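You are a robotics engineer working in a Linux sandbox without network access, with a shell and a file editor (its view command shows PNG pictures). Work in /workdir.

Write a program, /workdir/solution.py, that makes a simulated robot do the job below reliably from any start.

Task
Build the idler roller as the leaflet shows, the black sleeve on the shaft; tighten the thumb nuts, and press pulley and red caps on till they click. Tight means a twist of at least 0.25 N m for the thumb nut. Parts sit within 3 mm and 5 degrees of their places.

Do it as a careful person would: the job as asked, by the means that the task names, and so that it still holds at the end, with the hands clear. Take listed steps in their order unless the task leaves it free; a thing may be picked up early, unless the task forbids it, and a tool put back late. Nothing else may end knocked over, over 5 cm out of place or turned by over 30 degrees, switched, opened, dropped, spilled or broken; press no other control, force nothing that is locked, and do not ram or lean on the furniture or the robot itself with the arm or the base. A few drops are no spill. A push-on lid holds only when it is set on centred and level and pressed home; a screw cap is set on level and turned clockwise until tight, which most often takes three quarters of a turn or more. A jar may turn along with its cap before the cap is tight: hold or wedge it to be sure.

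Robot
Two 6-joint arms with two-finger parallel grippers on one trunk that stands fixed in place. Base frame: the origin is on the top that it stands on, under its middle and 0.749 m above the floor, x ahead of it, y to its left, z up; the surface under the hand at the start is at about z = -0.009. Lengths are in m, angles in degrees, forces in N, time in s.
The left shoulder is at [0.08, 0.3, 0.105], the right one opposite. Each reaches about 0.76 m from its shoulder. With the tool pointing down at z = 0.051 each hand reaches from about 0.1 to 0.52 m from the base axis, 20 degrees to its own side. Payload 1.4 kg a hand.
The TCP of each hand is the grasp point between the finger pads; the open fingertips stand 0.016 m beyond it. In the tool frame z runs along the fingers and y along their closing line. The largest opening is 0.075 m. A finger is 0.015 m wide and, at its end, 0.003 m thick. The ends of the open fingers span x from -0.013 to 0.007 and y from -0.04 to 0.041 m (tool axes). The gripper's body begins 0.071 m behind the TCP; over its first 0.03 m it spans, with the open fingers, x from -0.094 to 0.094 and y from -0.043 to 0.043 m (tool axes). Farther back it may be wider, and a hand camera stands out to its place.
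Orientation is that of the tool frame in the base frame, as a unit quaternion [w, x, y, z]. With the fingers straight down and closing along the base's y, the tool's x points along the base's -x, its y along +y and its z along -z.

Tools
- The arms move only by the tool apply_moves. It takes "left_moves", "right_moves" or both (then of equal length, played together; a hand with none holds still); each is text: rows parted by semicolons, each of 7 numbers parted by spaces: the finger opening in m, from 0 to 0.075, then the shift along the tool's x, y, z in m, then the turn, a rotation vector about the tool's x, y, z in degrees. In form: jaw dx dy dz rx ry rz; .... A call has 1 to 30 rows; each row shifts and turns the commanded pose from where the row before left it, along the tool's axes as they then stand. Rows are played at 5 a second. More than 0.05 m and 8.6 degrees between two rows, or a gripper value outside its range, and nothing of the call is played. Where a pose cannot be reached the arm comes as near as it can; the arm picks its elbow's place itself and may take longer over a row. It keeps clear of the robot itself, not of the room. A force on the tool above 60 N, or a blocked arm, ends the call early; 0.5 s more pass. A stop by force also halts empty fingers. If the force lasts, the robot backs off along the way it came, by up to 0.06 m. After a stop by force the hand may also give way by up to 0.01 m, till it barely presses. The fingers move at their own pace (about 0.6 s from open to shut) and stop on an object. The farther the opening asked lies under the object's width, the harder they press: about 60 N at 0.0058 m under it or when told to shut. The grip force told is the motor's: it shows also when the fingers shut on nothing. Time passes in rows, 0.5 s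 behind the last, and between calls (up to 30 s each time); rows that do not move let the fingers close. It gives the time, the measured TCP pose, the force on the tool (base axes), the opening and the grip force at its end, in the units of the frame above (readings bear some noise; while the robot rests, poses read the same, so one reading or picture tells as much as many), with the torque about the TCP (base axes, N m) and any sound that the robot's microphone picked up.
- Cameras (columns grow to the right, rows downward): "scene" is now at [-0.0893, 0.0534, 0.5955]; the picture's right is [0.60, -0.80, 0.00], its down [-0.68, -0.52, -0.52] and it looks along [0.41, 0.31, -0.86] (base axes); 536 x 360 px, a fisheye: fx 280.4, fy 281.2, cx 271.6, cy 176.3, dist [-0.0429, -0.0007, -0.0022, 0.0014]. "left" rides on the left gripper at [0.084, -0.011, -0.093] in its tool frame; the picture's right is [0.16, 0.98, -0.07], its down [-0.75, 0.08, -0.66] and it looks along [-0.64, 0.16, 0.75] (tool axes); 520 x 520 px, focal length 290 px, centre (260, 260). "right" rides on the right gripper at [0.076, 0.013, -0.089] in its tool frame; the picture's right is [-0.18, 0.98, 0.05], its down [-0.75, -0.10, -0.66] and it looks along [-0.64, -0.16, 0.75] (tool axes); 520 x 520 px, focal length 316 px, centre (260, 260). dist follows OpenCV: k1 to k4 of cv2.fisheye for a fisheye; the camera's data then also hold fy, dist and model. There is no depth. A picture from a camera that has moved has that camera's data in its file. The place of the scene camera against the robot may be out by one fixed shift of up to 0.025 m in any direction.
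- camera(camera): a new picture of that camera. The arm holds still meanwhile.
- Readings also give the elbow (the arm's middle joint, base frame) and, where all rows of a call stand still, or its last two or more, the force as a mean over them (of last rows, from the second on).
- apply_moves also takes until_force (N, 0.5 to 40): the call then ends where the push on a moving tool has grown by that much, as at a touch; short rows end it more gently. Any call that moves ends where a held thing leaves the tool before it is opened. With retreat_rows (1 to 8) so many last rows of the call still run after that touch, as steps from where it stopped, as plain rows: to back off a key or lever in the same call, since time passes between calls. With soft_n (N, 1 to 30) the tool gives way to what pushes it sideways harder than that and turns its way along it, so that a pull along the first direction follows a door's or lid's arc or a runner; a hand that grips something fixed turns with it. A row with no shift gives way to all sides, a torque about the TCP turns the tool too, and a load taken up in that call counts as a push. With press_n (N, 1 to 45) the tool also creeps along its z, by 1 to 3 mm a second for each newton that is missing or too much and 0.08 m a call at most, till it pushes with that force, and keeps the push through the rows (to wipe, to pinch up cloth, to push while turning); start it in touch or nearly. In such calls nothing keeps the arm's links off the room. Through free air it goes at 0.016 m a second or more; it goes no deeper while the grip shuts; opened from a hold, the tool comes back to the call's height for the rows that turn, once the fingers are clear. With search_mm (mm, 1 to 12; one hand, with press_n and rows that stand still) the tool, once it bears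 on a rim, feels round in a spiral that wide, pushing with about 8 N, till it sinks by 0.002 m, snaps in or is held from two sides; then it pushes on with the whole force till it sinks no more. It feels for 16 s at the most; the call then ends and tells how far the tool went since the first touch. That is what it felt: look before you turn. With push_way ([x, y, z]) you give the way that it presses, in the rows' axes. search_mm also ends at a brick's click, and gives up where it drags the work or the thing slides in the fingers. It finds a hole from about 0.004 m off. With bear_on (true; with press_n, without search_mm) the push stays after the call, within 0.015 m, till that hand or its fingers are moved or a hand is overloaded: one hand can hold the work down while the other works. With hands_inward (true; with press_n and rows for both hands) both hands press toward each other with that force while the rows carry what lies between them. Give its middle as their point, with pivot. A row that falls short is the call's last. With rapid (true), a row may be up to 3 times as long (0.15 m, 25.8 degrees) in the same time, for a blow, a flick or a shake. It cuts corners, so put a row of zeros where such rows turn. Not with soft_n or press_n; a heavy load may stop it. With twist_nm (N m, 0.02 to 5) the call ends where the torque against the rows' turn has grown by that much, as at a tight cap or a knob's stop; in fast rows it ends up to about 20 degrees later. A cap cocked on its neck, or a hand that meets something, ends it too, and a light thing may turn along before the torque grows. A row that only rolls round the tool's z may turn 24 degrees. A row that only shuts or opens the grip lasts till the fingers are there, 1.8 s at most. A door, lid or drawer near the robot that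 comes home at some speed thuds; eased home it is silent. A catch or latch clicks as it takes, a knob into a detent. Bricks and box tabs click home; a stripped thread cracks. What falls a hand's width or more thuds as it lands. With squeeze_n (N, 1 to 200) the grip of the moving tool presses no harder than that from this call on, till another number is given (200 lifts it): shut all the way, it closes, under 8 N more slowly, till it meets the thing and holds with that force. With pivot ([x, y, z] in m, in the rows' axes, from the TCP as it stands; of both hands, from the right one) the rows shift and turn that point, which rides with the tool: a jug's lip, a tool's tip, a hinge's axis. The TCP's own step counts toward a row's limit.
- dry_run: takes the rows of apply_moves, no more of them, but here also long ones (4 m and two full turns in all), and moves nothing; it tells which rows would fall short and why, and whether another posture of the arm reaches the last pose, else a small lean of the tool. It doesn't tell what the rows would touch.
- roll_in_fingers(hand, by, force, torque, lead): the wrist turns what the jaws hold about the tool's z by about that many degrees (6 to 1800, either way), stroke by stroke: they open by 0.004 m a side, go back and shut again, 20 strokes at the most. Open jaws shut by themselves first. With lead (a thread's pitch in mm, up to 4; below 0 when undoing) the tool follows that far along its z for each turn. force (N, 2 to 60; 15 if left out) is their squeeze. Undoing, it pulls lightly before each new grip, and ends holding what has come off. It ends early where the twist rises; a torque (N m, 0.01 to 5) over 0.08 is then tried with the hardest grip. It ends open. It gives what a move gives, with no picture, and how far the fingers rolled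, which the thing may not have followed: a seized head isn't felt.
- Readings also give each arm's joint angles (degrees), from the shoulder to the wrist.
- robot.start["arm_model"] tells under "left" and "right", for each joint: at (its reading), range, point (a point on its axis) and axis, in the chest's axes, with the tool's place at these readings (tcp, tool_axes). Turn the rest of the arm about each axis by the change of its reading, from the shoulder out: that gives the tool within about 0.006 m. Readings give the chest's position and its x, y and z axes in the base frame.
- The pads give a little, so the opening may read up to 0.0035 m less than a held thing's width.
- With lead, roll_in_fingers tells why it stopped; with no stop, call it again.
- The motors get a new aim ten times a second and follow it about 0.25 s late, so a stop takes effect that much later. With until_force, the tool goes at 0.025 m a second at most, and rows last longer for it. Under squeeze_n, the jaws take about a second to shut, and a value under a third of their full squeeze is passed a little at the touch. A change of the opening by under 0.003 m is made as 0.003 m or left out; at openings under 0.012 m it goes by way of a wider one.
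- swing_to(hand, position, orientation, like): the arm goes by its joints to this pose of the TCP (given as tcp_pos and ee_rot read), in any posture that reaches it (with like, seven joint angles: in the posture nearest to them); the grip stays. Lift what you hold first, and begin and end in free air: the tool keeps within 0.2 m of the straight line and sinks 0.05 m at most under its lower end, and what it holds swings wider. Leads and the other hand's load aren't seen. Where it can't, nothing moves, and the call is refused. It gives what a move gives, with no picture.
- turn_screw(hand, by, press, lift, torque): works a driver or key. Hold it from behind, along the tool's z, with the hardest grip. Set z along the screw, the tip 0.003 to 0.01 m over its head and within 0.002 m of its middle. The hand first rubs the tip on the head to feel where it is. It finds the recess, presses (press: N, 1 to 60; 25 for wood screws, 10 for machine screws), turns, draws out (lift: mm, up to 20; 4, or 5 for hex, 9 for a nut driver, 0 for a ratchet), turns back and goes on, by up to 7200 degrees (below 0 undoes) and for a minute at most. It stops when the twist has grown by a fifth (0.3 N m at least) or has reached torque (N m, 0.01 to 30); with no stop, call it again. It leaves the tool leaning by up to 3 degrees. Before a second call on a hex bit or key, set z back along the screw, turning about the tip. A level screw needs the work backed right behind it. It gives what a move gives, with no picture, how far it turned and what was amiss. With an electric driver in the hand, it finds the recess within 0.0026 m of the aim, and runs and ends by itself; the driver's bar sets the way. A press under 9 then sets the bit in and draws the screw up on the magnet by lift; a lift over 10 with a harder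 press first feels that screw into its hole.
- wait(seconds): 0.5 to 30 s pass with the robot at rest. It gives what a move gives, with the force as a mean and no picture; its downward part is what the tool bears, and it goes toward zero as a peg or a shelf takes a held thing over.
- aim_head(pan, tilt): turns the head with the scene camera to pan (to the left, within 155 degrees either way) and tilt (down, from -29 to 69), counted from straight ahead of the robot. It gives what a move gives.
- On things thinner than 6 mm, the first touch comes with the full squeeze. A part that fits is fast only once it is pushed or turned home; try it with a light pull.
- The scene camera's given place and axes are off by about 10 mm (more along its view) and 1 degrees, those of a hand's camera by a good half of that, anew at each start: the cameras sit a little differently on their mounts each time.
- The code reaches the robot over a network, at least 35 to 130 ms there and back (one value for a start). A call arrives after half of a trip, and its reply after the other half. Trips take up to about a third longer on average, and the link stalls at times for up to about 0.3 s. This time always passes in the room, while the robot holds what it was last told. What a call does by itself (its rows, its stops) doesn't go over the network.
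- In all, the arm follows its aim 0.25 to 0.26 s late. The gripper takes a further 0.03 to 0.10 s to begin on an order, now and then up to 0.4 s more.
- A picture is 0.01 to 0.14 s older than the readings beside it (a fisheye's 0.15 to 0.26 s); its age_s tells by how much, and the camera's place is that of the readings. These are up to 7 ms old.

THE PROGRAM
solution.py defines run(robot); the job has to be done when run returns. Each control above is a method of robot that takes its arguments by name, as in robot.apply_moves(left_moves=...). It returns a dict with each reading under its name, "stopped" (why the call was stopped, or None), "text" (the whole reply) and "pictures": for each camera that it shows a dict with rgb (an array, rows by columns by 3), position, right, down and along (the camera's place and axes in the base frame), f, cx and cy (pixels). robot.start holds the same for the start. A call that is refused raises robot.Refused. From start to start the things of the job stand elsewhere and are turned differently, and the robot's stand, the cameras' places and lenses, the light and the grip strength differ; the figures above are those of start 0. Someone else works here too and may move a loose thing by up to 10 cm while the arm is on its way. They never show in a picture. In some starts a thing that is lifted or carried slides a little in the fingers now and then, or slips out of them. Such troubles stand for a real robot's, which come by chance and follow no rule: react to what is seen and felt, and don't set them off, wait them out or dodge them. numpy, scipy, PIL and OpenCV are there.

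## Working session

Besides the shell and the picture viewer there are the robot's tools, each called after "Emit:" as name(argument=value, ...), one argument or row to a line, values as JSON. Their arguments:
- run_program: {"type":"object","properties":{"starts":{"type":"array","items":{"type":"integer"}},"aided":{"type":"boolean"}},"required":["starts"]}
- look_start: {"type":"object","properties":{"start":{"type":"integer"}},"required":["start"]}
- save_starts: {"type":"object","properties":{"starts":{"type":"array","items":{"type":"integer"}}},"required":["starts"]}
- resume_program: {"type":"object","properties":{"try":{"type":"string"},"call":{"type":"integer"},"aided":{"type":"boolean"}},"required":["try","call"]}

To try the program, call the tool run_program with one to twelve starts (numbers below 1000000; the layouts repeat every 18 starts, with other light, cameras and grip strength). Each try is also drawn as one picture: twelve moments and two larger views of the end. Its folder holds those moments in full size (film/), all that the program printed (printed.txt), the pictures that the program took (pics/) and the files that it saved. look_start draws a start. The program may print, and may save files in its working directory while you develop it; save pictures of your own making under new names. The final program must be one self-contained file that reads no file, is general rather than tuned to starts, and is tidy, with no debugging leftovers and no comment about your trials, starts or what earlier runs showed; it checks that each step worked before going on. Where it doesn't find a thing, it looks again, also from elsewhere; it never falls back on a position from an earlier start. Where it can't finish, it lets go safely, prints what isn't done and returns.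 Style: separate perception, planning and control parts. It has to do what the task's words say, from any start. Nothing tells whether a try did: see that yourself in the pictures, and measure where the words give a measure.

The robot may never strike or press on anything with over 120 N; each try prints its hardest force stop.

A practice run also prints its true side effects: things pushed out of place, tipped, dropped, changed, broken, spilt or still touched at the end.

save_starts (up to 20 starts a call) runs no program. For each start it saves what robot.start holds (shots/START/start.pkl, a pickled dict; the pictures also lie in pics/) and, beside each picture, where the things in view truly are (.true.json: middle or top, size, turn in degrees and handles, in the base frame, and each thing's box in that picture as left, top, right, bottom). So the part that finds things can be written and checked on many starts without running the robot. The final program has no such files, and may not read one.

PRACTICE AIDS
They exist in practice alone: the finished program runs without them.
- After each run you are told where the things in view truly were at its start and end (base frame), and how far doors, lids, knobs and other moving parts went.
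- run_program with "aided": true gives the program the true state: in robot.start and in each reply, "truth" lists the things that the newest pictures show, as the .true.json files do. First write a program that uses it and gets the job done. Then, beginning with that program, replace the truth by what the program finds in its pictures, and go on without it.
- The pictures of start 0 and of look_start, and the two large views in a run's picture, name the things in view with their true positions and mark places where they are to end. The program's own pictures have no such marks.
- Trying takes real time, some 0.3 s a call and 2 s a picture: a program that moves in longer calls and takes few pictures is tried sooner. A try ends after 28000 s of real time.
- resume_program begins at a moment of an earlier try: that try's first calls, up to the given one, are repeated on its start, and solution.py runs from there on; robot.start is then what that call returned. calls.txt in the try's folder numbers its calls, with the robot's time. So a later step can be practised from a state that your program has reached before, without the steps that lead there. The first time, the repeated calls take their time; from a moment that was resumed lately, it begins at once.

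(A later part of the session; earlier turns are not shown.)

```bash
cd /workdir && cat src/f_*.py
```

```text
# ======================================================================================
# Planning
# ======================================================================================

BODY_BALLS = np.array([(-84, y, -84, 28) for y in (-33, 0, 33)]
                      + [(x, y, -84, 28) for x in (-56, -28, -4) for y in (-33, 33)]
                      + [(x, y, -95, 24) for x in (15, 45, 78) for y in (-14, 14)]
                      + [(-44, 0, -128, 40), (-44, 0, -166, 44)], float)
# The robot refuses to bring these balls, on the hand as it is read, to the feet of its arms.
GUARD_BALLS = np.array([(x, y * sign, z, radius) for sign in (1, -1)
                        for x, y, z, radius in ((-2, 35, 4, 64), (-5, 43, -51, 71), (-57, 38, -50, 73))], float)
ARM_FEET = np.array([(61, y, 48) for y in (-369, -231, 231, 369)], float)
POLE_RADIUS, ARMS_APART, BODY_MARGIN, LOOK_HEIGHT = 60.0, 20.0, 6.0, 45.0
WIDE_OPEN, GAP_TO_TAKE, GAP_TO_LEAVE, GAP_TO_PUSH = 75.0, 11.0, 8.0, 4.0
LIGHT_PUSH, HARDEST_PUSH = 10, 51
EASY_TILT = 33.0  # of a hand that is down at the table
RESERVE = 4.0   # of reach and room, kept for a part that comes to sit a little off in the fingers
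STOPOVER_COST, MOST_STOPOVERS = 4.0, 2
PARKED = np.array([0, -10, 22, -12, 0, 0.0])


@functools.lru_cache(maxsize=None)
def hand_balls(opening):
    """Centres and radii of balls that stand for the hand; those on the fingers are mere points."""
    heights = TIP - np.r_[0:30:2.5, 30:79:8]
    finger = np.array([[np.interp(z, rail[::-1, 2], rail[::-1, k]) for k in range(3)] + [0]
                       for rail in [*FINGER_RAILS, *(FINGER_RAILS[:2] + FINGER_RAILS[:1:-1]) / 2] for z in heights])
    finger[:, 1] += opening / 2
    return np.vstack([finger, finger * [1, -1, 1, 1], BODY_BALLS])


def arm_balls(side, joints):
    shoulder, elbow, wrist = (frame[:3, 3] for frame in link_frames(side, joints)[1:4])
    links = ((wrist, elbow), (elbow, shoulder), (shoulder, arm_base(side) * [1, 1, 0]))
    return np.array([[*(a + (b - a) * share), 45] for a, b in links for share in (0, 0.2, 0.4, 0.6, 0.8)])


def joint_margin(joints):
    return np.nan_to_num(np.minimum(joints - JOINT_LOW, JOINT_HIGH - joints).min(-1), nan=-90)


def joint_path(waypoints, pace=1.0):
    """Joint angles in steps of about a row, from the first waypoint (left out) through the others."""
    path = []
    for a, b in zip(waypoints, waypoints[1:]):
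        count = max(1, int(np.ceil(norm((b - a) / [4.5, 5, 6, 7, 7, 7]) / pace)))
        path += [a + (b - a) * k / count for k in range(1, count + 1)]
    return path


def eased(kind, frames, grasp, lean):
    """A part's resting poses, each leaning by up to so much where that lets the hand stand more upright."""
    result = []
    for frame in frames:
        along = (frame @ grasp)[:3, 2]
        frame = turned(frame, unit(np.cross(along, -Z)) * np.clip(angle(along, -Z) - EASY_TILT, 0, lean), apply(frame, kind.shape.middle))
        result.append(shifted(frame, -Z * (frame[2, 3] + (kind.shape.points @ frame[2, :3]).min())))
    return np.array(result)


@dataclass
class Errand:
    """A part is to be held at these poses in turn; the wish rates the hand's poses at the last one."""

    stations: list
    sides: tuple = tuple(SIDES)
    wish: Callable = lambda tools: 0


@dataclass
class Leg:
    """Which hand takes which thing how, and where it lays it down if it cannot run the errand itself."""

    thing: Thing
    side: str
    grasp: np.ndarray
    width: float
    stopover: Errand | None


class Planner:
    """Chooses hand poses and ways that keep clear of everything known."""

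    def __init__(self, belief, arms):
        self.belief, self.arms = belief, arms
        self.furniture = []     # (shape, pose over the table) of what never moves
        self.parkings = {}
        self.goals = []         # (side, hand pose) of the routes in this attempt
        self.mishaps = []       # (side, hand pose, awkwardness) of those in attempts that failed

    def conclude(self, worked):
        """Ends an attempt. If it failed, the next one is to use other hand poses, above all for the last ones."""
        blamed = [(side, tool, 1 + 5 * 0.5**age) for age, (side, tool) in enumerate(reversed(self.goals))]
        self.goals, self.mishaps = [], [] if worked else self.mishaps + blamed

    def furnish(self, furniture):
        self.furniture = furniture
        self.parkings = {side: self.parking(side) for side in SIDES}

    def fixed_solids(self):
        return [(shape, shifted(frame, Z * self.belief.table)) for shape, frame in self.furniture]

    def room(self, balls, ignored=()):
        """The distance of each ball from all that stands on the table, where that is small."""
        points, radii = balls[..., :3], balls[..., 3]
        distance = norm(points[..., :2]) - POLE_RADIUS
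        for shape, frame in [thing.solid for thing in self.belief.things if thing not in ignored] + self.fixed_solids():
            local = apply(inv(frame), points)
            near = norm(local - np.clip(local, shape.low, shape.high)) < radii + 30
            if near.any():
                distance[near] = np.minimum(distance[near], shape.distance(local[near]))
        return distance - radii

    def placed(self, side, joints, balls):
        """Balls that ride on the hand, followed by those of the arm, in the base frame."""
        return np.vstack([np.c_[apply(self.belief.tool(side, joints), balls[:, :3]), balls[:, 3]],
                          arm_balls(side, joints + self.belief.values[side, "offsets"])])

    def clearance(self, side, joints, opening, held={}, ignored=(), others=None):
        """Least distance from anything else, for each of a list of joint angles and the opening at each.

        The other arm counts where it stands, or else at each of the joint angles in others.
        """
        loads = [apply(grip.pose, thing.kind.shape.points) for thing, grip in held.items()]
        loads = [np.pad(points[::len(points) // 50 + 1], ((0, 0), (0, 1))) for points in loads]
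        balls = np.array([self.placed(side, each, np.vstack([hand_balls(round(width)), *loads]))[:-7]
                          for each, width in zip(joints, np.broadcast_to(opening, len(joints)))])
        distance = np.minimum(self.room(balls, [*held, *ignored]) - BODY_MARGIN * (balls[..., 3] > 0),
                              balls[..., 2] - balls[..., 3] - self.belief.table)
        other = self.arms[OPPOSITE[side]]
        hand = np.vstack([hand_balls(round(other.width))[:-len(BODY_BALLS):5] + [0, 0, 0, 6], BODY_BALLS])
        for each in [other.joints] if others is None else others:
            theirs = self.placed(other.side, each, hand)
            apart = (cdist(balls[..., :3].reshape(-1, 3), theirs[:, :3]) - theirs[:, 3]).min(1)
            distance = np.minimum(distance, apart.reshape(distance.shape) - balls[..., 3] - ARMS_APART)
        guarded = [cdist(ARM_FEET, apply(forward(side, each), GUARD_BALLS[:, :3])) - GUARD_BALLS[:, 3] for each in joints]
        return np.minimum(distance.min(1), np.min(guarded, (1, 2)))

    def strain(self, side, tools, reserve=RESERVE):
        """How awkward each hand pose is for the arm; infinite where it cannot be reached."""
        joints = self.belief.rough_joints(side, tools)
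        margin = joint_margin(joints)
        body = tools[..., :3, :3] @ BODY_BALLS[:, :3].T + tools[..., :3, 3:]
        from_base = np.linalg.norm(body[..., :2, :] - arm_base(side)[:2, None], axis=-2).min(-1)
        strain = ((np.maximum(12 - margin, 0) / 5)**2 + (np.maximum(170 - from_base, 0) / 25)**2
                  + (np.maximum(-45 - joints[..., 2], 0) / 8)**2 + (joints[..., 5] / 200)**2
                  + 6 * (1 + tools[..., 2, 2]))
        above = (body[..., 2, :] - BODY_BALLS[:, 3]).min(-1) - self.belief.table
        spare = np.min([margin, (from_base - 105) / 3, (joints[..., 2] + 70) / 2.5, above + 2], 0)
        return np.where(spare > reserve, strain, np.inf)

    def misgivings(self, side, tools):
        """How awkward hand poses count for being like those of attempts that failed."""
        def unlikeness(tool):
            return (norm(tools[:, :3, 3] - tool[:3, 3]) / 40)**2 + 3 * np.sum((tools - tool)[:, :3, :3]**2, (1, 2))

        return sum(cost * np.exp(-unlikeness(tool)) for whose, tool, cost in self.mishaps if whose == side)

    def choose(self, side, ways, opening, ignored=(), extra=0, others=(), tries=60, reserve=RESERVE):
        """The cost and index of the best of some ways, each a row of hand poses.

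        The other arm counts at each of the joint angles in others, or else as parked.
        """
        ways, others, best = np.array(ways), others or [self.parkings[OPPOSITE[side]]], (np.inf, None)
        strains = self.strain(side, ways, reserve)
        costs = (strains.mean(1) + strains.max(1)) / 2 + self.misgivings(side, ways[:, 0]) + extra
        for index in np.argsort(costs)[:tries]:
            if costs[index] >= best[0]:
                break
            joints = [self.belief.joints(side, tool) for tool in ways[index]]
            clearance = self.clearance(side, joints, opening, ignored=ignored, others=others).min()
            if clearance > reserve - 5:
                best = min(best, (costs[index] + max(4 - clearance, 0)**2 / 4, index), key=lambda each: each[0])
        return best

    def reach(self, side, thing, errand, grasp, width, gap_at_end, reserve):
        """The cost of an errand by this grasp, and the best of the turns that leave the thing looking the same."""
        if side not in errand.sides:
            return np.inf, None
        turns = np.array(thing.kind.symmetries)
        ways = np.array(errand.stations) @ turns[:, None] @ grasp
        openings = [width] * (len(errand.stations) - 1) + [width + gap_at_end]
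        cost, index = self.choose(side, ways, openings, [thing], errand.wish(ways[:, -1]), tries=16, reserve=reserve)
        return cost, None if index is None else turns[index]

    def stopovers(self, kind, holds):
        """Where a part can lie on the free table between the arms.

        Returns the poses, the strain of taking it from there by each hold, and for each
        hold the pose in which to let it go and the strain of that.
        """
        def least_strain(side, frames, grasp, width):
            balls, tools = hand_balls(round(width + GAP_TO_TAKE)), frames @ grasp
            clear = (tools[:, 2, :3] @ balls[:, :3].T + tools[:, 2, 3:] - balls[:, 3]).min(1) > 0
            strains = np.full((len(floors), len(frames)), np.inf)
            strains[:, clear] = self.strain(side, floors[:, None] @ tools[clear])
            return floors @ frames[strains.argmin(1)], strains.min(1) + 5 * (rank >= kind.usual)

        spots = np.array([(x, y, self.belief.table) for x in range(120, 481, 30) for y in range(-150, 151, 30)])
        room = self.room(np.c_[spots + Z * 5, np.full(len(spots), kind.shape.radius + 20)])
        remote = norm((spots[:, :2] - [200, 0]) * [0.4, 1]) - 4 * np.minimum(room, 25) + 1000 * (room < 0)
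        floors = np.array([pose(spot, rot(Z * yaw)) for spot in spots[np.argsort(remote)[:12]] for yaw in range(0, 360, 20)])
        rows = []
        for rank, (rest, lean) in enumerate(zip(kind.rests, kind.leans)):
            lying = kind.lying(rest, 0, np.zeros(3)) @ np.array(kind.symmetries)
            _, taking = zip(*(least_strain(side, lying, grasp, width) for side, grasp, width in holds))
            leaning, leaving = zip(*(least_strain(side, eased(kind, lying, grasp, lean), grasp, width) for side, grasp, width in holds))
            rows.append((floors @ lying[0], *(np.stack(columns, 1) for columns in (taking, leaning, leaving))))
        return [np.concatenate(column) for column in zip(*rows)]

    def first_leg(self, things, errand, stopover_cost, reserve=RESERVE):
        """How the cheapest way, if there is any, begins to run an errand with one of these like things."""
        kind = things[0].kind
        holds = [(side, grasp, width) for side in SIDES for grasp, width in zip(kind.grasps, kind.widths)]
        awkward = np.tile(kind.awkward, len(SIDES))

        def holding(thing, frame, hold):
            side, grasp, width = holds[hold]
            frame = shifted(frame, Z * max(0, self.belief.table - apply(frame, kind.shape.points)[:, 2].min()))
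            return self.reach(side, thing, Errand(way_in(frame, Z * LOOK_HEIGHT)), grasp, width, GAP_TO_TAKE, reserve)

        ending = awkward + [self.reach(side, things[0], errand, grasp, width, GAP_TO_LEAVE, reserve)[0] for side, grasp, width in holds]
        starting = np.array([[holding(thing, thing.pose, hold)[0] for hold in range(len(holds))] for thing in things])
        lying, taking, leaning, leaving = self.stopovers(kind, holds)
        for _ in range(300):
            to_go = ending
            for _ in range(MOST_STOPOVERS):
                onward = taking + to_go
                through = awkward + leaving + stopover_cost + onward.min(1, keepdims=True)
                to_go = np.minimum(ending, through.min(0))
            which, hold = np.unravel_index(np.argmin(starting + to_go), starting.shape)
            if not np.isfinite(starting[which, hold] + to_go[hold]):
                break
            thing, stop, direct = things[which], through[:, hold].argmin(), ending[hold] <= to_go[hold]
            if not direct and holding(thing, leaning[stop, hold], hold)[1] is None:
                leaving[stop, hold] = np.inf
            elif not direct and holding(thing, lying[stop], onward[stop].argmin())[1] is None:
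                taking[stop, onward[stop].argmin()] = np.inf
            else:
                thing.pose = thing.pose @ holding(thing, thing.pose, hold)[1]
                return Leg(thing, *holds[hold], None if direct else Errand(way_in(leaning[stop, hold], Z * 25)))
        return self.first_leg(things, errand, stopover_cost, 1) if reserve > 1 else None

    def view(self, side, mount, point, distance, yaw=0, pitch=15):
        """A hand pose whose camera sees the point in front of the fingers; yaw is from the arm's own."""
        outward = bearing(point - arm_base(side))
        tools, extra = [], []
        for tilt, spin, ahead, share in itertools.product(range(0, 61, 5), range(-100, 101, 20), (22, 30), (1, 0.85, 1.2)):
            seen = mount[:3, 3] + rot(Y * -ahead) @ Z * distance * share
            tools.append(pose(point, rot(Z * outward) @ rot(Y * -tilt) @ rot(Z * spin) @ DOWN) @ pose(-seen))
            extra.append(((tilt - pitch) / 15)**2 + ((spin - yaw) / 30)**2 + (ahead > 22) + (share != 1))
        low = np.array(tools)[:, 2, 3] < point[2] + 0.25 * distance
        _, index = self.choose(side, [way_in(tool, Z * -20) for tool in tools], WIDE_OPEN, extra=np.where(low, np.inf, extra))
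        return None if index is None else tools[index]

    def pushing(self, side, point, way, force, opening, others, run_up):
        """A hand pose whose fingertips come to stand just before a face at this point, and can push it along a way."""
        corners = np.array([(x, y * (opening / 2 + 1), TIP) for x in (-5, 7) for y in (-1, 1)])
        tools = []
        for rise, yaw in itertools.product(range(15, 90, 5), range(0, 360, 10)):
            along = heading(bearing(way) + yaw) * np.cos(np.radians(rise)) - Z * np.sin(np.radians(rise))
            if angle(along, way) > (35 if way[2] < -0.5 else 70):
                continue
            for roll in range(0, 360, 180 if opening else 20):
                closing = rot(along * roll) @ unit(np.cross(way, along))
                axes = np.array([np.cross(closing, along), closing, along]).T
                ahead = corners @ axes.T @ way
                foremost = axes @ np.average(corners, 0, np.exp(ahead / 2))
                tools.append(pose(point - foremost - way * (ahead.max() - foremost @ way + GAP_TO_PUSH), axes))
        tools = np.array(tools)
        tools, extra = tools[np.isfinite(self.strain(side, tools))], []
        for tool, joints in zip(tools, self.belief.rough_joints(side, tools)):
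            torques = force * way @ self.belief.levers(side, joints, point)
            give = torques / STIFFNESS
            extra.append(4 * np.radians(give) @ torques - 6 * tool[2, 2] if joint_margin(joints + give) > 2 else np.inf)
        ways = [[shifted(tool, Z * 5 - (20 + run_up) * way), shifted(tool, -(8 + run_up) * way), tool] for tool in tools]
        index = self.choose(side, ways, opening, extra=np.array(extra), others=others, tries=1000)[1] if ways else None
        return None if index is None else tools[index]

    def stroke(self, side, frames, grasp, opening, ignored):
        """The longest row of turns, clockwise, through which a hand can spin a thing at each of these poses."""
        spins = bearing(frames[0][:3, 3] - arm_base(side)) - bearing(-(frames[0] @ grasp)[:3, 0]) + np.arange(112, -113, -8)
        turns = np.array([turn(Z * spin) for spin in spins])
        able = [self.choose(side, [way], opening, ignored, -self.misgivings(side, way[:1]))[0] < 14
                for way in np.array(frames) @ turns[:, None] @ grasp]
        rows = [list(row) for can, row in itertools.groupby(range(len(spins)), lambda index: able[index]) if can]
        return turns[max(rows, key=len, default=[])]

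    def parking(self, side):
        """Joint angles at which the arm stands folded, as far out of the other's way as it can freely swing."""
        sweep = [PARKED + [SIDES[side] * yaw, 0, 0, 0, 0, 0] for yaw in range(0, 61, 10)]
        free = np.minimum.accumulate(np.minimum(self.clearance(side, sweep, WIDE_OPEN, others=()), 25))
        return sweep[np.flatnonzero(free == free[0])[-1]]

    def route(self, arm, goal, margin=20.0):
        """A joint path to the goal angles."""
        start, opening = arm.joints, max(arm.width, arm.opening)
        self.goals.append((arm.side, self.belief.tool(arm.side, goal)))
        at_start, at_goal = self.clearance(arm.side, [start, goal], opening, arm.held)
        if at_goal < -5 or joint_margin(goal) < 0:
            raise NoWay(f"the {arm.side} arm has no room where it should go")

        def shortfall(vias):
            path = joint_path([start, *vias, goal], 0.4)
            gone = np.cumsum(norm(np.diff([forward(arm.side, each)[:3, 3] for each in [start, *path]], axis=0)))
            wanted = np.minimum(np.minimum(at_start - 2 + 0.1 * gone, at_goal - 2 + 0.1 * (gone[-1] - gone)), margin)
            return np.max(wanted - self.clearance(arm.side, path, opening, arm.held))

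        def ways():
            yield []
            for lift in (4, 8, 13, 20, 30):
                yield [each - [0, lift, 0, 0, 0, 0] for each in (start, goal)]
            random = np.random.default_rng(0)
            for _ in range(40):
                a, b = (each - [0, random.uniform(0, 20), random.uniform(-3, 8), 0, 0, 0] for each in (start, goal))
                a[0], b[0] = [a[0], b[0]] + np.clip(b[0] - a[0], -24, 24) * random.choice([0, 0, 0.25, 0.5], 2) * [1, -1]
                drawn_in = random.uniform(0, 1) * np.array([0, 1, 1, 1, 1, 0])
                yield [a, a + (PARKED - a) * drawn_in, b + (PARKED - b) * drawn_in, b]

        tried = []
        for vias in ways():
            tried.append((shortfall(vias), vias))
            if tried[-1][0] <= 0:
                break
        worst, vias = min(tried, key=lambda each: each[0])
        if worst > 10:
            raise NoWay(f"no free way for the {arm.side} arm")
        return joint_path([start, *vias, goal])
```

```bash
cd /workdir && cat src/g_*.py
```

```text
# ======================================================================================
# Control
# ======================================================================================

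READING_SIGNS = {"left": (-1, 1, 1, 1, 1, 1), "right": (1, 1, 1, 1, -1, -1)}
FRICTION = np.array([0.42, 0.24, 0.25, 0.66, 0.73, 0.76])   # by which a joint trails its aim,
GRIND = np.array([0, 0.122, 0.132, 0.32, 0.6, 0])           # and more for each N m that it bears
DROOP = np.array([0, 0.03, 0.05, 0.12, 0.45, 0])            # for each N m of the arm's own weight
BACKLASH = np.array([0.2, 0.04, 0.01, 0.05, 0.14, 0.15])
SHOULDER = np.eye(6)[1]
BUCKLING_FORCE = 70.0                                       # at which the wrist would give way sideways
SCATTER = np.array([0.13, 0.19, 0.22, 0.19, 0.13, 0.19])   # of where a joint comes to rest


class Arm:
    """One arm, steered joint by joint: each aim leads its joint by what friction holds it back."""

    def __init__(self, link, side, belief):
        self.link, self.side, self.belief = link, side, belief
        self.held = {}                  # thing -> its fit in the tool frame
        self.slack = np.zeros(6)        # where each joint stands in its backlash, from -1 to 1
        self.load = 0.0                 # N, borne while the fingers grip
        self.friction = np.zeros(6)     # what a joint is found to trail more than usual,
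        self.bias = np.zeros(6)         # and more going forward but less going back
        self.motors = self.motor_angles(link.robot.start)
        self.read(link.robot.start)
        self.aim, self.opening = self.motors, WIDE_OPEN

    @property
    def joints(self):
        return self.motors - BACKLASH * self.slack

    @property
    def tool(self):
        return self.belief.tool(self.side, self.joints)

    def burden(self, joints):
        """How far friction holds each joint back, and how far weight pulls it off its aim."""
        load = self.load * (self.opening == 0 and self.width > 3)
        own, extra = weight_torques(self.side, joints), -load * self.belief.levers(self.side, joints, forward(self.side, joints)[:3, 3])[2]
        return FRICTION + self.friction + GRIND * abs(own + extra), DROOP * own + extra / STIFFNESS

    def trail(self, joints, way):
        friction, droop = self.burden(joints)
        return friction + way * (self.bias - droop)

    def motor_angles(self, reply):
        """The joint readings, made finer with the tool's reading."""
        angles = np.array(reply[f"{self.side}_joint angles"])[[0, 1, 3, 4, 5, 6]]
        angles = (angles - [0, 0, 90, 90, 90, 0]) * READING_SIGNS[self.side]
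        told = pose(np.array(reply[f"{self.side}_tcp_pos"]) * 1000,
                    Rotation.from_quat(np.roll(reply[f"{self.side}_ee_rot"], -1)).as_matrix())
        slopes = jacobian(self.side, angles, told[:3, 3])
        weighted = slopes.T @ np.linalg.inv(spread(0.1, 0.06))
        return angles + np.linalg.solve(weighted @ slopes + np.eye(6) / 0.03**2,
                                        weighted @ difference(told, forward(self.side, angles)))

    def read(self, reply, path=()):
        """Takes in the readings after a move along about this path."""
        motors = self.motor_angles(reply)
        steps = np.diff([self.joints, *(path if len(path) > 1 else [self.joints])], axis=0)
        shares = (abs(steps) + 1e-6) / (abs(steps) + 1e-6).sum(0)
        steps = steps + (motors - self.motors - steps.sum(0)) * shares
        for step in steps:
            self.slack = np.clip(self.slack + step / BACKLASH, -1, 1)
        self.belief.arm_moved(self.side, abs(steps).sum(0))
        self.motors = motors
        self.width = reply[f"{self.side}_gripper_width"] * 1000
        self.moment = np.array(reply[f"{self.side}_moment"])

    def renew_aim(self):
        """In free air: tells the robot the aim outright, as stops and long rows of steps leave it a little off."""
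        self.aim = np.clip(self.aim, JOINT_LOW + 2, JOINT_HIGH - 2)
        tool = forward(self.side, self.aim)
        self.link.call("swing_to", {self: ()}, hand=self.side, position=(tool[:3, 3] / 1000).tolist(),
                       orientation=np.roll(Rotation.from_matrix(tool[:3, :3]).as_quat(), 1).tolist())

    def rows_to(self, aim):
        aim = np.clip(aim, JOINT_LOW, JOINT_HIGH)
        step = inv(forward(self.side, self.aim)) @ forward(self.side, aim)
        if norm(step[:3, 3]) > 48 or norm(rotvec(step)) > 8.4 or abs(aim - self.aim).max() > 15:
            return self.rows_to((self.aim + aim) / 2) + self.rows_to(aim)
        self.aim = aim
        return [" ".join(f"{value:.6f}" for value in (self.opening / 1000, *step[:3, 3] / 1000, *rotvec(step)))]

    def aims_along(self, path):
        at, lead, aims = self.joints, self.aim - self.joints, []
        for joints in path:
            moving, way = abs(joints - at) > 0.08, np.sign(joints - at)
            lead = np.where(moving, way * (self.trail(joints, way) + BACKLASH), lead)
            at = np.where(moving, joints, at)
            aims.append(at + lead)
        return aims

    def play(self, aims, path=(), rest=2, **options):
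        self.link.play({self: aims}, rest, {self: path}, **options)

    def follow(self, path, rest=2):
        self.play(self.aims_along(path), path, rest)

    def glide(self, tool, step=10.0):
        """Moves the hand on a straight line."""
        self.follow([self.belief.joints(self.side, each) for each in line(self.tool, tool, step)])

    def sink(self, depth):
        """Lowers the hand by the shoulder alone, so that the other joints add no scatter."""
        step = SHOULDER * depth / -jacobian(self.side, self.joints, self.tool[:3, 3])[2, 1]
        self.follow(joint_path([self.joints, self.joints + step], 0.1 if depth > 0 else 0.4))

    def raised(self, frame, height):
        """The pose from which a carried pose sinks by this height to the frame."""
        shoulder = link_frames(self.side, self.joints + self.belief.values[self.side, "offsets"])[1]
        axis, pivot = shoulder[:3, 1], shoulder[:3, 3]
        return turned(frame, axis * np.degrees(height / np.cross(axis, frame[:3, 3] - pivot)[2]), pivot)

    def levers(self, carried=np.eye(4)):
        return self.belief.levers(self.side, self.joints, (self.tool @ carried)[:3, 3])

    def lead_for(self, force):
        """How far the aims have to lead the joints for the hand to give this force."""
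        return force @ self.levers() / STIFFNESS

    def set_jaws(self, opening, **options):
        rows = 2 + int(abs(opening - self.width) / 25)
        self.opening = float(np.clip(opening, 0, WIDE_OPEN))
        self.play([self.aim], rest=rows, **options)

    def misfit(self, goal, tolerances, carried):
        """The error of a pose that the hand carries, and the joints' effect on it, in tolerances."""
        frame = self.tool @ carried
        weights = np.kron(np.eye(2), goal[:3, :3].T) / np.array(tolerances)[:, None]
        true_joints = self.joints + self.belief.joint_errors(self.side, self.joints)
        return weights @ difference(goal, frame), weights @ jacobian(self.side, true_joints, frame[:3, 3])

    def settle(self, goal, tolerances, carried=np.eye(4), tries=8):
        """Nudges as few joints as will do, till the carried pose is at the goal (tolerances in its axes)."""
        for _ in range(tries):
            error, slopes = self.misfit(goal, tolerances, carried)
            if norm(error) < 1:
                return True
            self.nudge(best_nudge(error, slopes), free=True)
        return norm(self.misfit(goal, tolerances, carried)[0]) < 1

    def nudge(self, step, free=False):
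        way, before = np.sign(step), self.motors
        trail, ahead = self.trail(self.joints, way), way * (self.aim - self.motors)
        lead = np.maximum(trail, (trail + 2 * ahead) / 3)
        self.play([np.where(way == 0, self.aim, self.joints + step + way * (lead + BACKLASH))])
        went = way * (self.motors - before) > 0.05
        trailing = np.clip(way * (self.aim - self.motors) - trail, -0.4, 0.4)
        if free:
            self.friction = np.clip(self.friction + 0.06 * went * trailing, -0.18, 0.25)
            self.bias = np.clip(self.bias + 0.2 * went * trailing * way, -0.6, 0.6)


def best_nudge(error, slopes):
    """The joint steps that leave the least error to be expected, as each moved joint adds its scatter."""
    options = []
    for chosen in list(itertools.product((0, 1), repeat=6))[1:]:
        used = slopes * chosen
        step = np.linalg.solve(used.T @ used + 0.02 * np.eye(6), used.T @ error)
        left = error - used @ step
        options.append((left @ left + 0.02 * step @ step + 0.4 * np.sum((used * SCATTER)**2), step))
    useful = [option for option in options if norm(error - slopes @ option[1]) < max(0.8, 0.5 * norm(error))]
    return min(useful or options, key=lambda option: option[0])[1]


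class Push:
    """A hand that stands in touch at a pose which it carries, and pushes as the aims lead its joints."""

    def __init__(self, arm, carried, way):
        self.arm, self.tool, self.carried, self.way = arm, arm.tool, carried, way
        self.levers = arm.levers(carried)
        self.steering = np.zeros(3)     # force that keeps the hand from drifting

    @property
    def gone(self):
        return ((self.arm.tool - self.tool) @ self.carried)[:3, 3]

    @property
    def drift(self):
        return self.gone - self.way * (self.gone @ self.way)

    def aim(self, force, aside=0, shift=0):
        """The aim for a force along the way and another aside, with the hand shifted from where it began."""
        force = self.way * force + aside + self.steering
        joints = self.arm.belief.joints(self.arm.side, shifted(self.tool, shift))
        friction, droop = self.arm.burden(joints)
        return joints + force @ self.levers / STIFFNESS + SHOULDER * friction * np.clip(-force[2] / 2.5, -1, 1) - droop

    def steer(self, shift, force):
        """Adds the force that shifts the hand by this much; the harder it pushes, the more easily it gives."""
        compliance = np.radians(self.levers / STIFFNESS) @ self.levers.T * 1000
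        self.steering = self.steering + np.linalg.solve(compliance, shift) * (1 - force / BUCKLING_FORCE)


class Link:
    """The way to the robot: it plays the arms' aims, keeps their readings fresh and listens for a click."""

    def __init__(self, robot, belief):
        self.robot, self.clicked = robot, False
        self.arms = {side: Arm(self, side, belief) for side in SIDES}

    def call(self, name, paths, **arguments):
        """Makes a call that moves some arms along about these paths."""
        try:
            reply = getattr(self.robot, name)(**arguments)
            problem = reply["stopped"] or ("out of reach" in reply["text"] and "a pose was out of reach")
        except self.robot.Refused as refusal:
            reply, problem = self.robot.wait(seconds=0.5), str(refusal)
        self.clicked |= bool(re.search("heard:.*(snap|click)", reply["text"]))
        for arm in self.arms.values():
            arm.read(reply, () if problem else paths.get(arm, ()))
        if problem:
            for arm in paths:
                arm.aim = arm.motors
            raise Trouble(problem)

    def play(self, aims, rest=2, paths={}, **options):
        """Plays the aims of one arm or both, then rests for some rows."""
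        rows = {arm: [row for aim in aims[arm] for row in arm.rows_to(aim)] for arm in aims}
        count = max(map(len, rows.values())) + rest
        for arm in rows:
            rows[arm] += arm.rows_to(arm.aim) * (count - len(rows[arm]))
        for first in range(0, count, 30):
            moves = {f"{arm.side}_moves": ";".join(rows[arm][first:first + 30]) for arm in rows}
            self.call("apply_moves", {arm: paths.get(arm, ())[first:first + 30] for arm in rows}, **moves, **options)

    def ramp(self, aims, rows=4):
        self.play({arm: np.linspace(arm.aim, aim, rows + 1)[1:] for arm, aim in aims.items()})

    def relax(self, *arms):
        """Takes the push off hands that stand in touch."""
        self.play({arm: [arm.motors - arm.burden(arm.joints)[1]] for arm in arms}, rest=0)

    def wriggle(self, pushes, force, offsets, done):
        """Keeps pushing while the first hand feels its way from offset to offset, till something is done."""
        feeler, drag = pushes[0], 1.2
        if not done():
            self.ramp({push.arm: push.aim(force) for push in pushes})
        for offset in offsets:
            if done():
                return True
            way = unit(offset - feeler.drift)
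            self.ramp({feeler.arm: feeler.aim(force, way * drag, offset)}, rows=3)
            drag = np.clip(drag + 0.2 * (offset - feeler.drift) @ way, 0.5, 4)
        return done()

    def press(self, travel, push, *backing):
        """Pushes ever harder till a click is heard or a hand slips or is stopped, then eases off; returns the greatest force.

        A backing hand stands its ground.
        """
        pushes = (push, *backing)
        with contextlib.suppress(Trouble):
            for force in range(3, HARDEST_PUSH + 1, 3):
                self.ramp({each.arm: each.aim(force, shift=each.way * 3) for each in pushes}, rows=2)
                if self.clicked or push.gone @ push.way > travel or max(norm(each.drift) for each in pushes) > 8:
                    break
                push.steer(-push.drift, force)
                for each in backing:
                    each.steer(each.way * (2 + force / 15) - each.gone, force)
        self.ramp({each.arm: each.aim(0, -each.steering) for each in pushes}, rows=10)
        return force
```

```bash
cd /workdir && cat src/h_*.py
```

```text
# ======================================================================================
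# The job: getting to know the bench
# ======================================================================================

BLUE_TRAY, GREY_TRAY = (SHELL, SHAFT, SLEEVE, PULLEY), (CAP, NUT, RED_CAP)
CRADLES = {SHAFT: 4.0, SLEEVE: 7.2}     # how far above its tray's floor a part lies
SPOTS = np.array([(x, y, 0) for x in range(40, 760, 25) for y in range(-800, 801, 25)], float)


class Bench:
    """The two arms with their cameras, and what they have found."""

    def __init__(self, robot):
        self.robot, self.belief = robot, Belief()
        self.link, self.eyes = Link(robot, self.belief), Eyes(robot, self.belief)
        self.arms, self.bed = self.link.arms, self.belief.bed
        self.planner = Planner(self.belief, self.arms)
        self.leaflet, self.trays = None, []
        self.last_poses = {}    # kind -> where a part of it was known to be before it got lost
        self.unseen = {}        # kind -> for each of the SPOTS, the chance that a part there was overlooked since

    def nearest_arms(self, point):
        return sorted(self.arms.values(), key=lambda arm: norm(arm_base(arm.side) - point))

    def park(self, arm):
        goal = self.planner.parkings[arm.side]
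        if abs(goal - arm.joints).max() > 5:
            arm.renew_aim()
            arm.follow(self.planner.route(arm, goal), rest=0)

    def travel(self, arm, tool, opening=None, alone=True):
        if alone:
            self.park(self.arms[OPPOSITE[arm.side]])
        arm.renew_aim()
        arm.bias = np.zeros(6)
        arm.opening = arm.opening if opening is None else opening
        arm.follow(self.planner.route(arm, self.belief.joints(arm.side, tool)))
        if np.any(abs(arm.aim - arm.joints) > arm.trail(arm.joints, 0) + 1):
            arm.renew_aim()

    def picture_of(self, point, distance, yaw, pitch=15, arms=None):
        """A picture of a point, and the arm that took it: the best placed one, if any can."""
        for arm in arms or self.nearest_arms(point):
            tool = self.planner.view(arm.side, self.eyes.mounts[arm.side], point, distance, yaw, pitch)
            if tool is not None:
                with contextlib.suppress(NoWay):
                    self.travel(arm, tool, WIDE_OPEN)
                    return self.eyes.picture(arm), arm
        return None, None

    def prepare(self):
        self.belief.things, self.trays = [], []
        for arm in self.arms.values():
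            self.calibrate_camera(arm)
            arm.follow(joint_path([arm.joints, np.r_[arm.joints[0], PARKED[1:]]]), rest=0)
        self.find_bed()
        for arm in self.nearest_arms(self.bed.middle):
            self.calibrate_arm(arm)
        for kinds, way in ((GREY_TRAY, 1), (BLUE_TRAY, -1)):
            self.last_poses.update(dict.fromkeys(kinds, self.bed.pose @ pose(X * 300 * way) @ ALONG_X))
            self.survey(kinds)
            self.measure_tray(kinds)
            self.survey(kinds)

    def calibrate_camera(self, arm):
        arm.renew_aim()
        shots = []
        for opening in (WIDE_OPEN, 15, 45):
            arm.set_jaws(opening)
            shots.append((self.eyes.finger_picture(arm), round(arm.width, 1)))
        self.eyes.mounts[arm.side], self.eyes.whites[arm.side], support = fit_mount(arm.side, shots)
        return support

    def find_bed(self):
        """Finds the bed, and the leaflet that stands behind it, with the head camera."""
        def beds_in(picture):
            return detect(picture, BED, self.belief.table, BED.rests, lambda point: norm(point[:2]) < 620,
                          height_doubt=0.3, leniency=0.67)

        for pan in (0, 35, -35, 15, -15):
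            self.robot.aim_head(pan=pan, tilt=55)
            beds = beds_in(head_picture(self.eyes.shot("scene")))
            if beds:
                break
        else:
            raise Trouble("the bed is not to be seen")
        frame = beds[0].pose
        frame = pose((*frame[:2, 3], self.belief.table), rot(Z * (bearing(frame[:, 0]) % 180 - 180)))
        self.belief.put(self.bed, frame, spread((25, 25, 40), 3))
        self.belief.lay(self.bed, frame, 0.05, spread(0, 0.02))
        self.robot.aim_head(pan=float(bearing(apply(frame, Y * 250))), tilt=45)
        _, leaflet = find_leaflet(head_picture(self.eyes.shot("scene")), frame)
        self.leaflet = inv(frame) @ leaflet
        self.furnish()

    def furnish(self):
        """Tells the planner of the leaflet, the wall behind it and the trays, which were measured from the bed."""
        half, depth, height = LEAFLET_SIZE
        card = Shape([Prism([(-depth - 5, 0), (depth, 0), (0, height + 10)], -half - 5, half + 5, ALONG_X, spacing=50)])
        wall = Shape([Box(-1500, 1500, depth, depth + 200, -100, 1000)])
        origin = shifted(self.bed.pose, Z * -self.belief.table)
        self.planner.furnish([(shape, origin @ place) for shape, place in [(card, self.leaflet), (wall, self.leaflet), *self.trays]])

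    def spot_bed(self, picture, arm):
        """Whether the bed is found in a picture, though it may be well off where it was believed to be."""
        fits = detect(picture, BED, self.belief.table, BED.rests, lambda point: norm(point - self.bed.middle) < 160, height_doubt=20)
        return any(self.eyes.follow(picture, arm, self.bed, BED.nearest(fit.pose, self.bed.pose)) for fit in fits[:1])

    def calibrate_arm(self, arm):
        """Looks at the bed from several sides, which shows how the arm's readings are off."""
        seen = False
        for distance, yaw, pitch in ((300, 0, 30), (250, 50, 15), (200, 0, 5), (250, -50, 15), (230, 0, 40)):
            picture, _ = self.picture_of(self.bed.middle, distance, yaw, pitch, [arm])
            if picture and seen:
                self.eyes.follow(picture, arm, self.bed)
            elif picture:
                seen = self.spot_bed(picture, arm)
        if not seen:
            raise Trouble(f"the {arm.side} camera does not find the bed")
        self.furnish()

    def check_bed(self):
        """Makes sure of where the bed stands."""
        for yaw in (0, 40, -40, 80, -80):
            picture, arm = self.picture_of(self.bed.middle, 290, yaw)
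            if picture and self.eyes.follow(picture, arm, self.bed):
                return
            self.belief.shake(self.bed, 30, 8)
            if picture and self.spot_bed(picture, arm):
                return
        raise Trouble("the bed is not to be seen")

    def survey(self, kinds):
        """Looks over a tray till all parts of these kinds are found."""
        lookouts = self.lookouts(kinds, np.ones(len(SPOTS)), tidy=True)
        while self.missing(kinds) and (lookout := next(lookouts, None)):
            self.take_stock(*lookout, self.missing(kinds))

    def missing(self, kinds):
        return [kind for kind in kinds if len(self.belief.all(kind)) < kind.count]

    def lookouts(self, kinds, unseen, tidy=False):
        """Pictures, with the arms that took them, of where parts of these kinds most likely are. Tidy parts lie together."""
        spots = SPOTS + Z * self.belief.table
        near = cdist(spots, spots) < 85
        for shape, frame in self.planner.fixed_solids()[:2]:
            unseen[shape.distance(apply(inv(frame), spots + Z * 5)) < 10] = 0
        for attempt in range(14):
            around = [self.last_poses[kinds[0]][:3, 3]] + [thing.middle for thing in self.belief.loose(kinds) if tidy]
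            chance = unseen * (1 + (norm((spots - np.mean(around, 0))[:, :2]) / 220)**2)**-4
            index = np.argmax(near @ chance)
            unseen[near[index]] *= 0.6
            picture, arm = self.picture_of(spots[index], 230, (0, 30, -30)[attempt % 3])
            if picture:
                unseen[picture.frames(spots, 40) & picture.shows(spots + Z * 12, [self.bed.solid]) & (norm(spots - picture.eye) < 280)] *= 0.3
                yield picture, arm

    def search(self, kind):
        """Looks for the parts of a kind that got lost; they may lie anyhow, on the bed too."""
        lookouts = self.lookouts([kind], self.unseen.setdefault(kind, np.ones(len(SPOTS))))
        inspected = []
        while self.missing([kind]) and (lookout := next(lookouts, None)):
            self.check_stock(*lookout)
            for thing in self.strays(lookout[0], kind)[:3]:
                if self.missing([kind]) and not any(overlap(kind, thing.pose, kind, frame) for frame in inspected):
                    inspected.append(thing.pose)
                    self.inspect(thing)

    def strays(self, picture, kind, where=lambda point: True):
        """What looks like parts of a kind, lying anyhow, and is none of the known things; the likeliest first."""
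        def within_sight(point):
            return where(point) and norm(point - picture.eye) < 340 and norm(ARM_FEET[:, :2] - point[:2]).min() > 60

        def on_bed(point):
            return within_sight(point) and BED.shape.distance(apply(inv(self.bed.pose), [point]))[0] < 35

        levels = ((TRAY_FLOOR, within_sight), (AXIS_Z + 4, on_bed))
        blockers = self.planner.fixed_solids()[:1] + [thing.solid for thing in self.belief.things if picture.frames(thing.middle, -100)]
        fits = [fit for level, there in levels for fit in detect(
            picture, kind, self.belief.table + level, kind.rests, there, blockers, leniency=FAINT)]
        return [Thing(kind, fit.pose, support=fit.support) for fit in sorted(fits, key=lambda fit: -fit.support)
                if not any(overlap(kind, fit.pose, other.kind, other.pose, 4 if other.kind is kind else -1) for other in self.belief.things)]

    def inspect(self, thing):
        """Looks closely at a find from several sides, and notes it if it is really there."""
        kind, views, guesses = thing.kind, [], [thing.pose]
        for yaw in (0, 50, -50):
            picture, arm = self.picture_of(thing.middle, 165 + kind.shape.radius / 2, yaw)
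            if picture:
                views.append((picture, self.eyes.in_front_of(picture, thing)))
                guesses += [stray.pose for stray in self.strays(picture, kind, lambda point: norm(point - thing.middle) < 35)[:2]]
                fit = reconcile(views, kind, guesses)
                thing.pose, thing.support = fit.pose, fit.support
                if not supported(kind, fit, FAINT) and fit.shown > 0.5:
                    return
        if sum(stands_out(picture, kind, fit) for picture, _ in views) > 1 and supported(kind, fit, DOUBTFUL if kind is SLEEVE else FAINT):
            self.belief.put(thing, self.facing(kind, thing.pose, self.last_poses[kind][:3, 2]), spread(4, 5))
            shift, tilt = gap(thing.pose, self.resting(thing)[0])
            if shift < 8 and tilt < 9:
                self.lay(thing)

    @staticmethod
    def facing(kind, frame, outward):
        """The pulley's faces look alike, but only the one that faced right in the tray can go outward."""
        return kind.reversed(frame) if kind is PULLEY and frame[:3, 2] @ outward < 0 else frame

    def measure_tray(self, kinds):
        def parts():
            if not self.belief.loose(kinds):
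                raise Trouble("no parts are to be seen")
            return np.array([thing.middle for thing in self.belief.loose(kinds)])

        pictures = []
        for yaw in (35, -35):
            picture, arm = self.picture_of(parts().mean(0), 300, yaw)
            if picture:
                self.take_stock(picture, arm, kinds)
                pictures.append(picture)
        frame, size = find_tray(pictures, parts(), self.belief.table)
        self.trays.append((tray_shape(*size), inv(self.bed.pose) @ frame))
        self.furnish()

    def take_stock(self, picture, arm, kinds):
        """Adds the parts of these kinds that the picture shows lying in their tray, the usual way up."""
        self.check_stock(picture, arm)
        floors = {kind: self.belief.table + TRAY_FLOOR + CRADLES.get(kind, 0) for kind in kinds}
        finds = [(fit, kind) for kind in kinds for fit in detect(
            picture, kind, floors[kind], kind.rests[:kind.usual], lambda point: norm(point - picture.eye) < 380, self.planner.fixed_solids()[:1])]
        for fit, kind in sorted(finds, key=lambda find: -find[0].support):
            if kind in CRADLES and picture.colour("blue")[surroundings(picture, kind.shape, fit.pose)].mean() < 0.6:
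                continue
            rivals = [other for other in self.belief.things if overlap(kind, fit.pose, other.kind, other.pose, 8)]
            if not rivals and not self.missing([kind]):
                rivals = [min(self.belief.all(kind), key=lambda other: other.support)]
            if all(rival is not self.bed and rival.support < fit.support - 0.12 for rival in rivals):
                self.forget(*rivals)
                frame = self.facing(kind, fit.pose, self.bed.pose[:3, 0])
                if self.missing([kind]):
                    self.note(picture, arm, Thing(kind, frame, support=fit.support), frame, floors[kind])

    def check_stock(self, picture, arm):
        """Corrects the loose things in the picture, and forgets those that are gone."""
        for thing in self.belief.loose((BED, *PARTS)):
            if picture.frames(thing.middle) and norm(thing.middle - picture.eye) < 380 and not self.review(picture, arm, thing):
                if thing is not self.bed and picture.contour(*thing.solid, self.eyes.in_front_of(picture, thing))[1] > 0.9:
                    self.forget(thing)

    def review(self, picture, arm, thing):
        """Whether a loose thing is seen, though it may lie otherwise than was believed."""
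        fit = self.eyes.follow(picture, arm, thing)
        frame = None if thing is self.bed else self.eyes.better_pose(picture, thing, fit)
        if frame is not None:
            self.note(picture, arm, thing, frame)
        return bool(fit) or frame is not None

    def note(self, picture, arm, thing, frame, floor=None):
        self.belief.put(thing, frame)
        self.lay(thing, floor)
        self.eyes.follow(picture, arm, thing, frame)

    def lay(self, thing, floor=None):
        """Tells the belief that the thing lies in one of its rests."""
        self.belief.lay(thing, *self.resting(thing, floor))

    def resting(self, thing, floor=None):
        """The nearest pose in which the thing can lie at this height or on whatever is under it, and the doubts of its height and tilt."""
        kind, axis = thing.kind, thing.pose[:3, 2]
        height_doubt, tilt_doubt = 0.6, spread(0, 0.3)
        if floor is None:
            under = np.r_[thing.middle[:2], self.belief.table + 3]
            on_bed, *in_trays = [shape.distance(apply(inv(frame), [under]))[0] < 0 for shape, frame in [self.bed.solid, *self.planner.fixed_solids()]]
            cradle = any(in_trays) * CRADLES.get(kind, 0) / 2
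            floor = self.belief.table + (PLATE * self.belief.scale if on_bed else any(in_trays) * TRAY_FLOOR + cradle)
            height_doubt += cradle
        if kind is not CAP and abs(axis[2]) < 0.7:
            slant = NUT_SLANT if kind is NUT and axis[2] > 0.19 else 90
            resting = turned(thing.pose, swing(axis, rot(unit(np.cross(Z, axis)) * slant) @ Z))
            tilt_doubt = spread(0, (0.3, 0.3, 0.3 if kind is SHELL and thing.pose[2, 1] > 0.9 else 60), resting)
            if kind is SHELL and thing.pose[2, 1] > 0.9:
                resting = turned(resting, swing(resting[:3, 1], Z))
        else:
            up = thing.pose[:3, np.argmax(abs(thing.pose[2, :3]))]
            resting = turned(thing.pose, swing(up, Z * np.sign(up[2])))
        return shifted(resting, Z * (floor - apply(resting, kind.shape.points)[:, 2].min())), height_doubt, tilt_doubt

    def forget(self, *things):
        for thing in things:
            self.belief.things.remove(thing)
            if thing.support:
                self.last_poses[thing.kind] = thing.pose
                self.unseen.pop(thing.kind, None)
```

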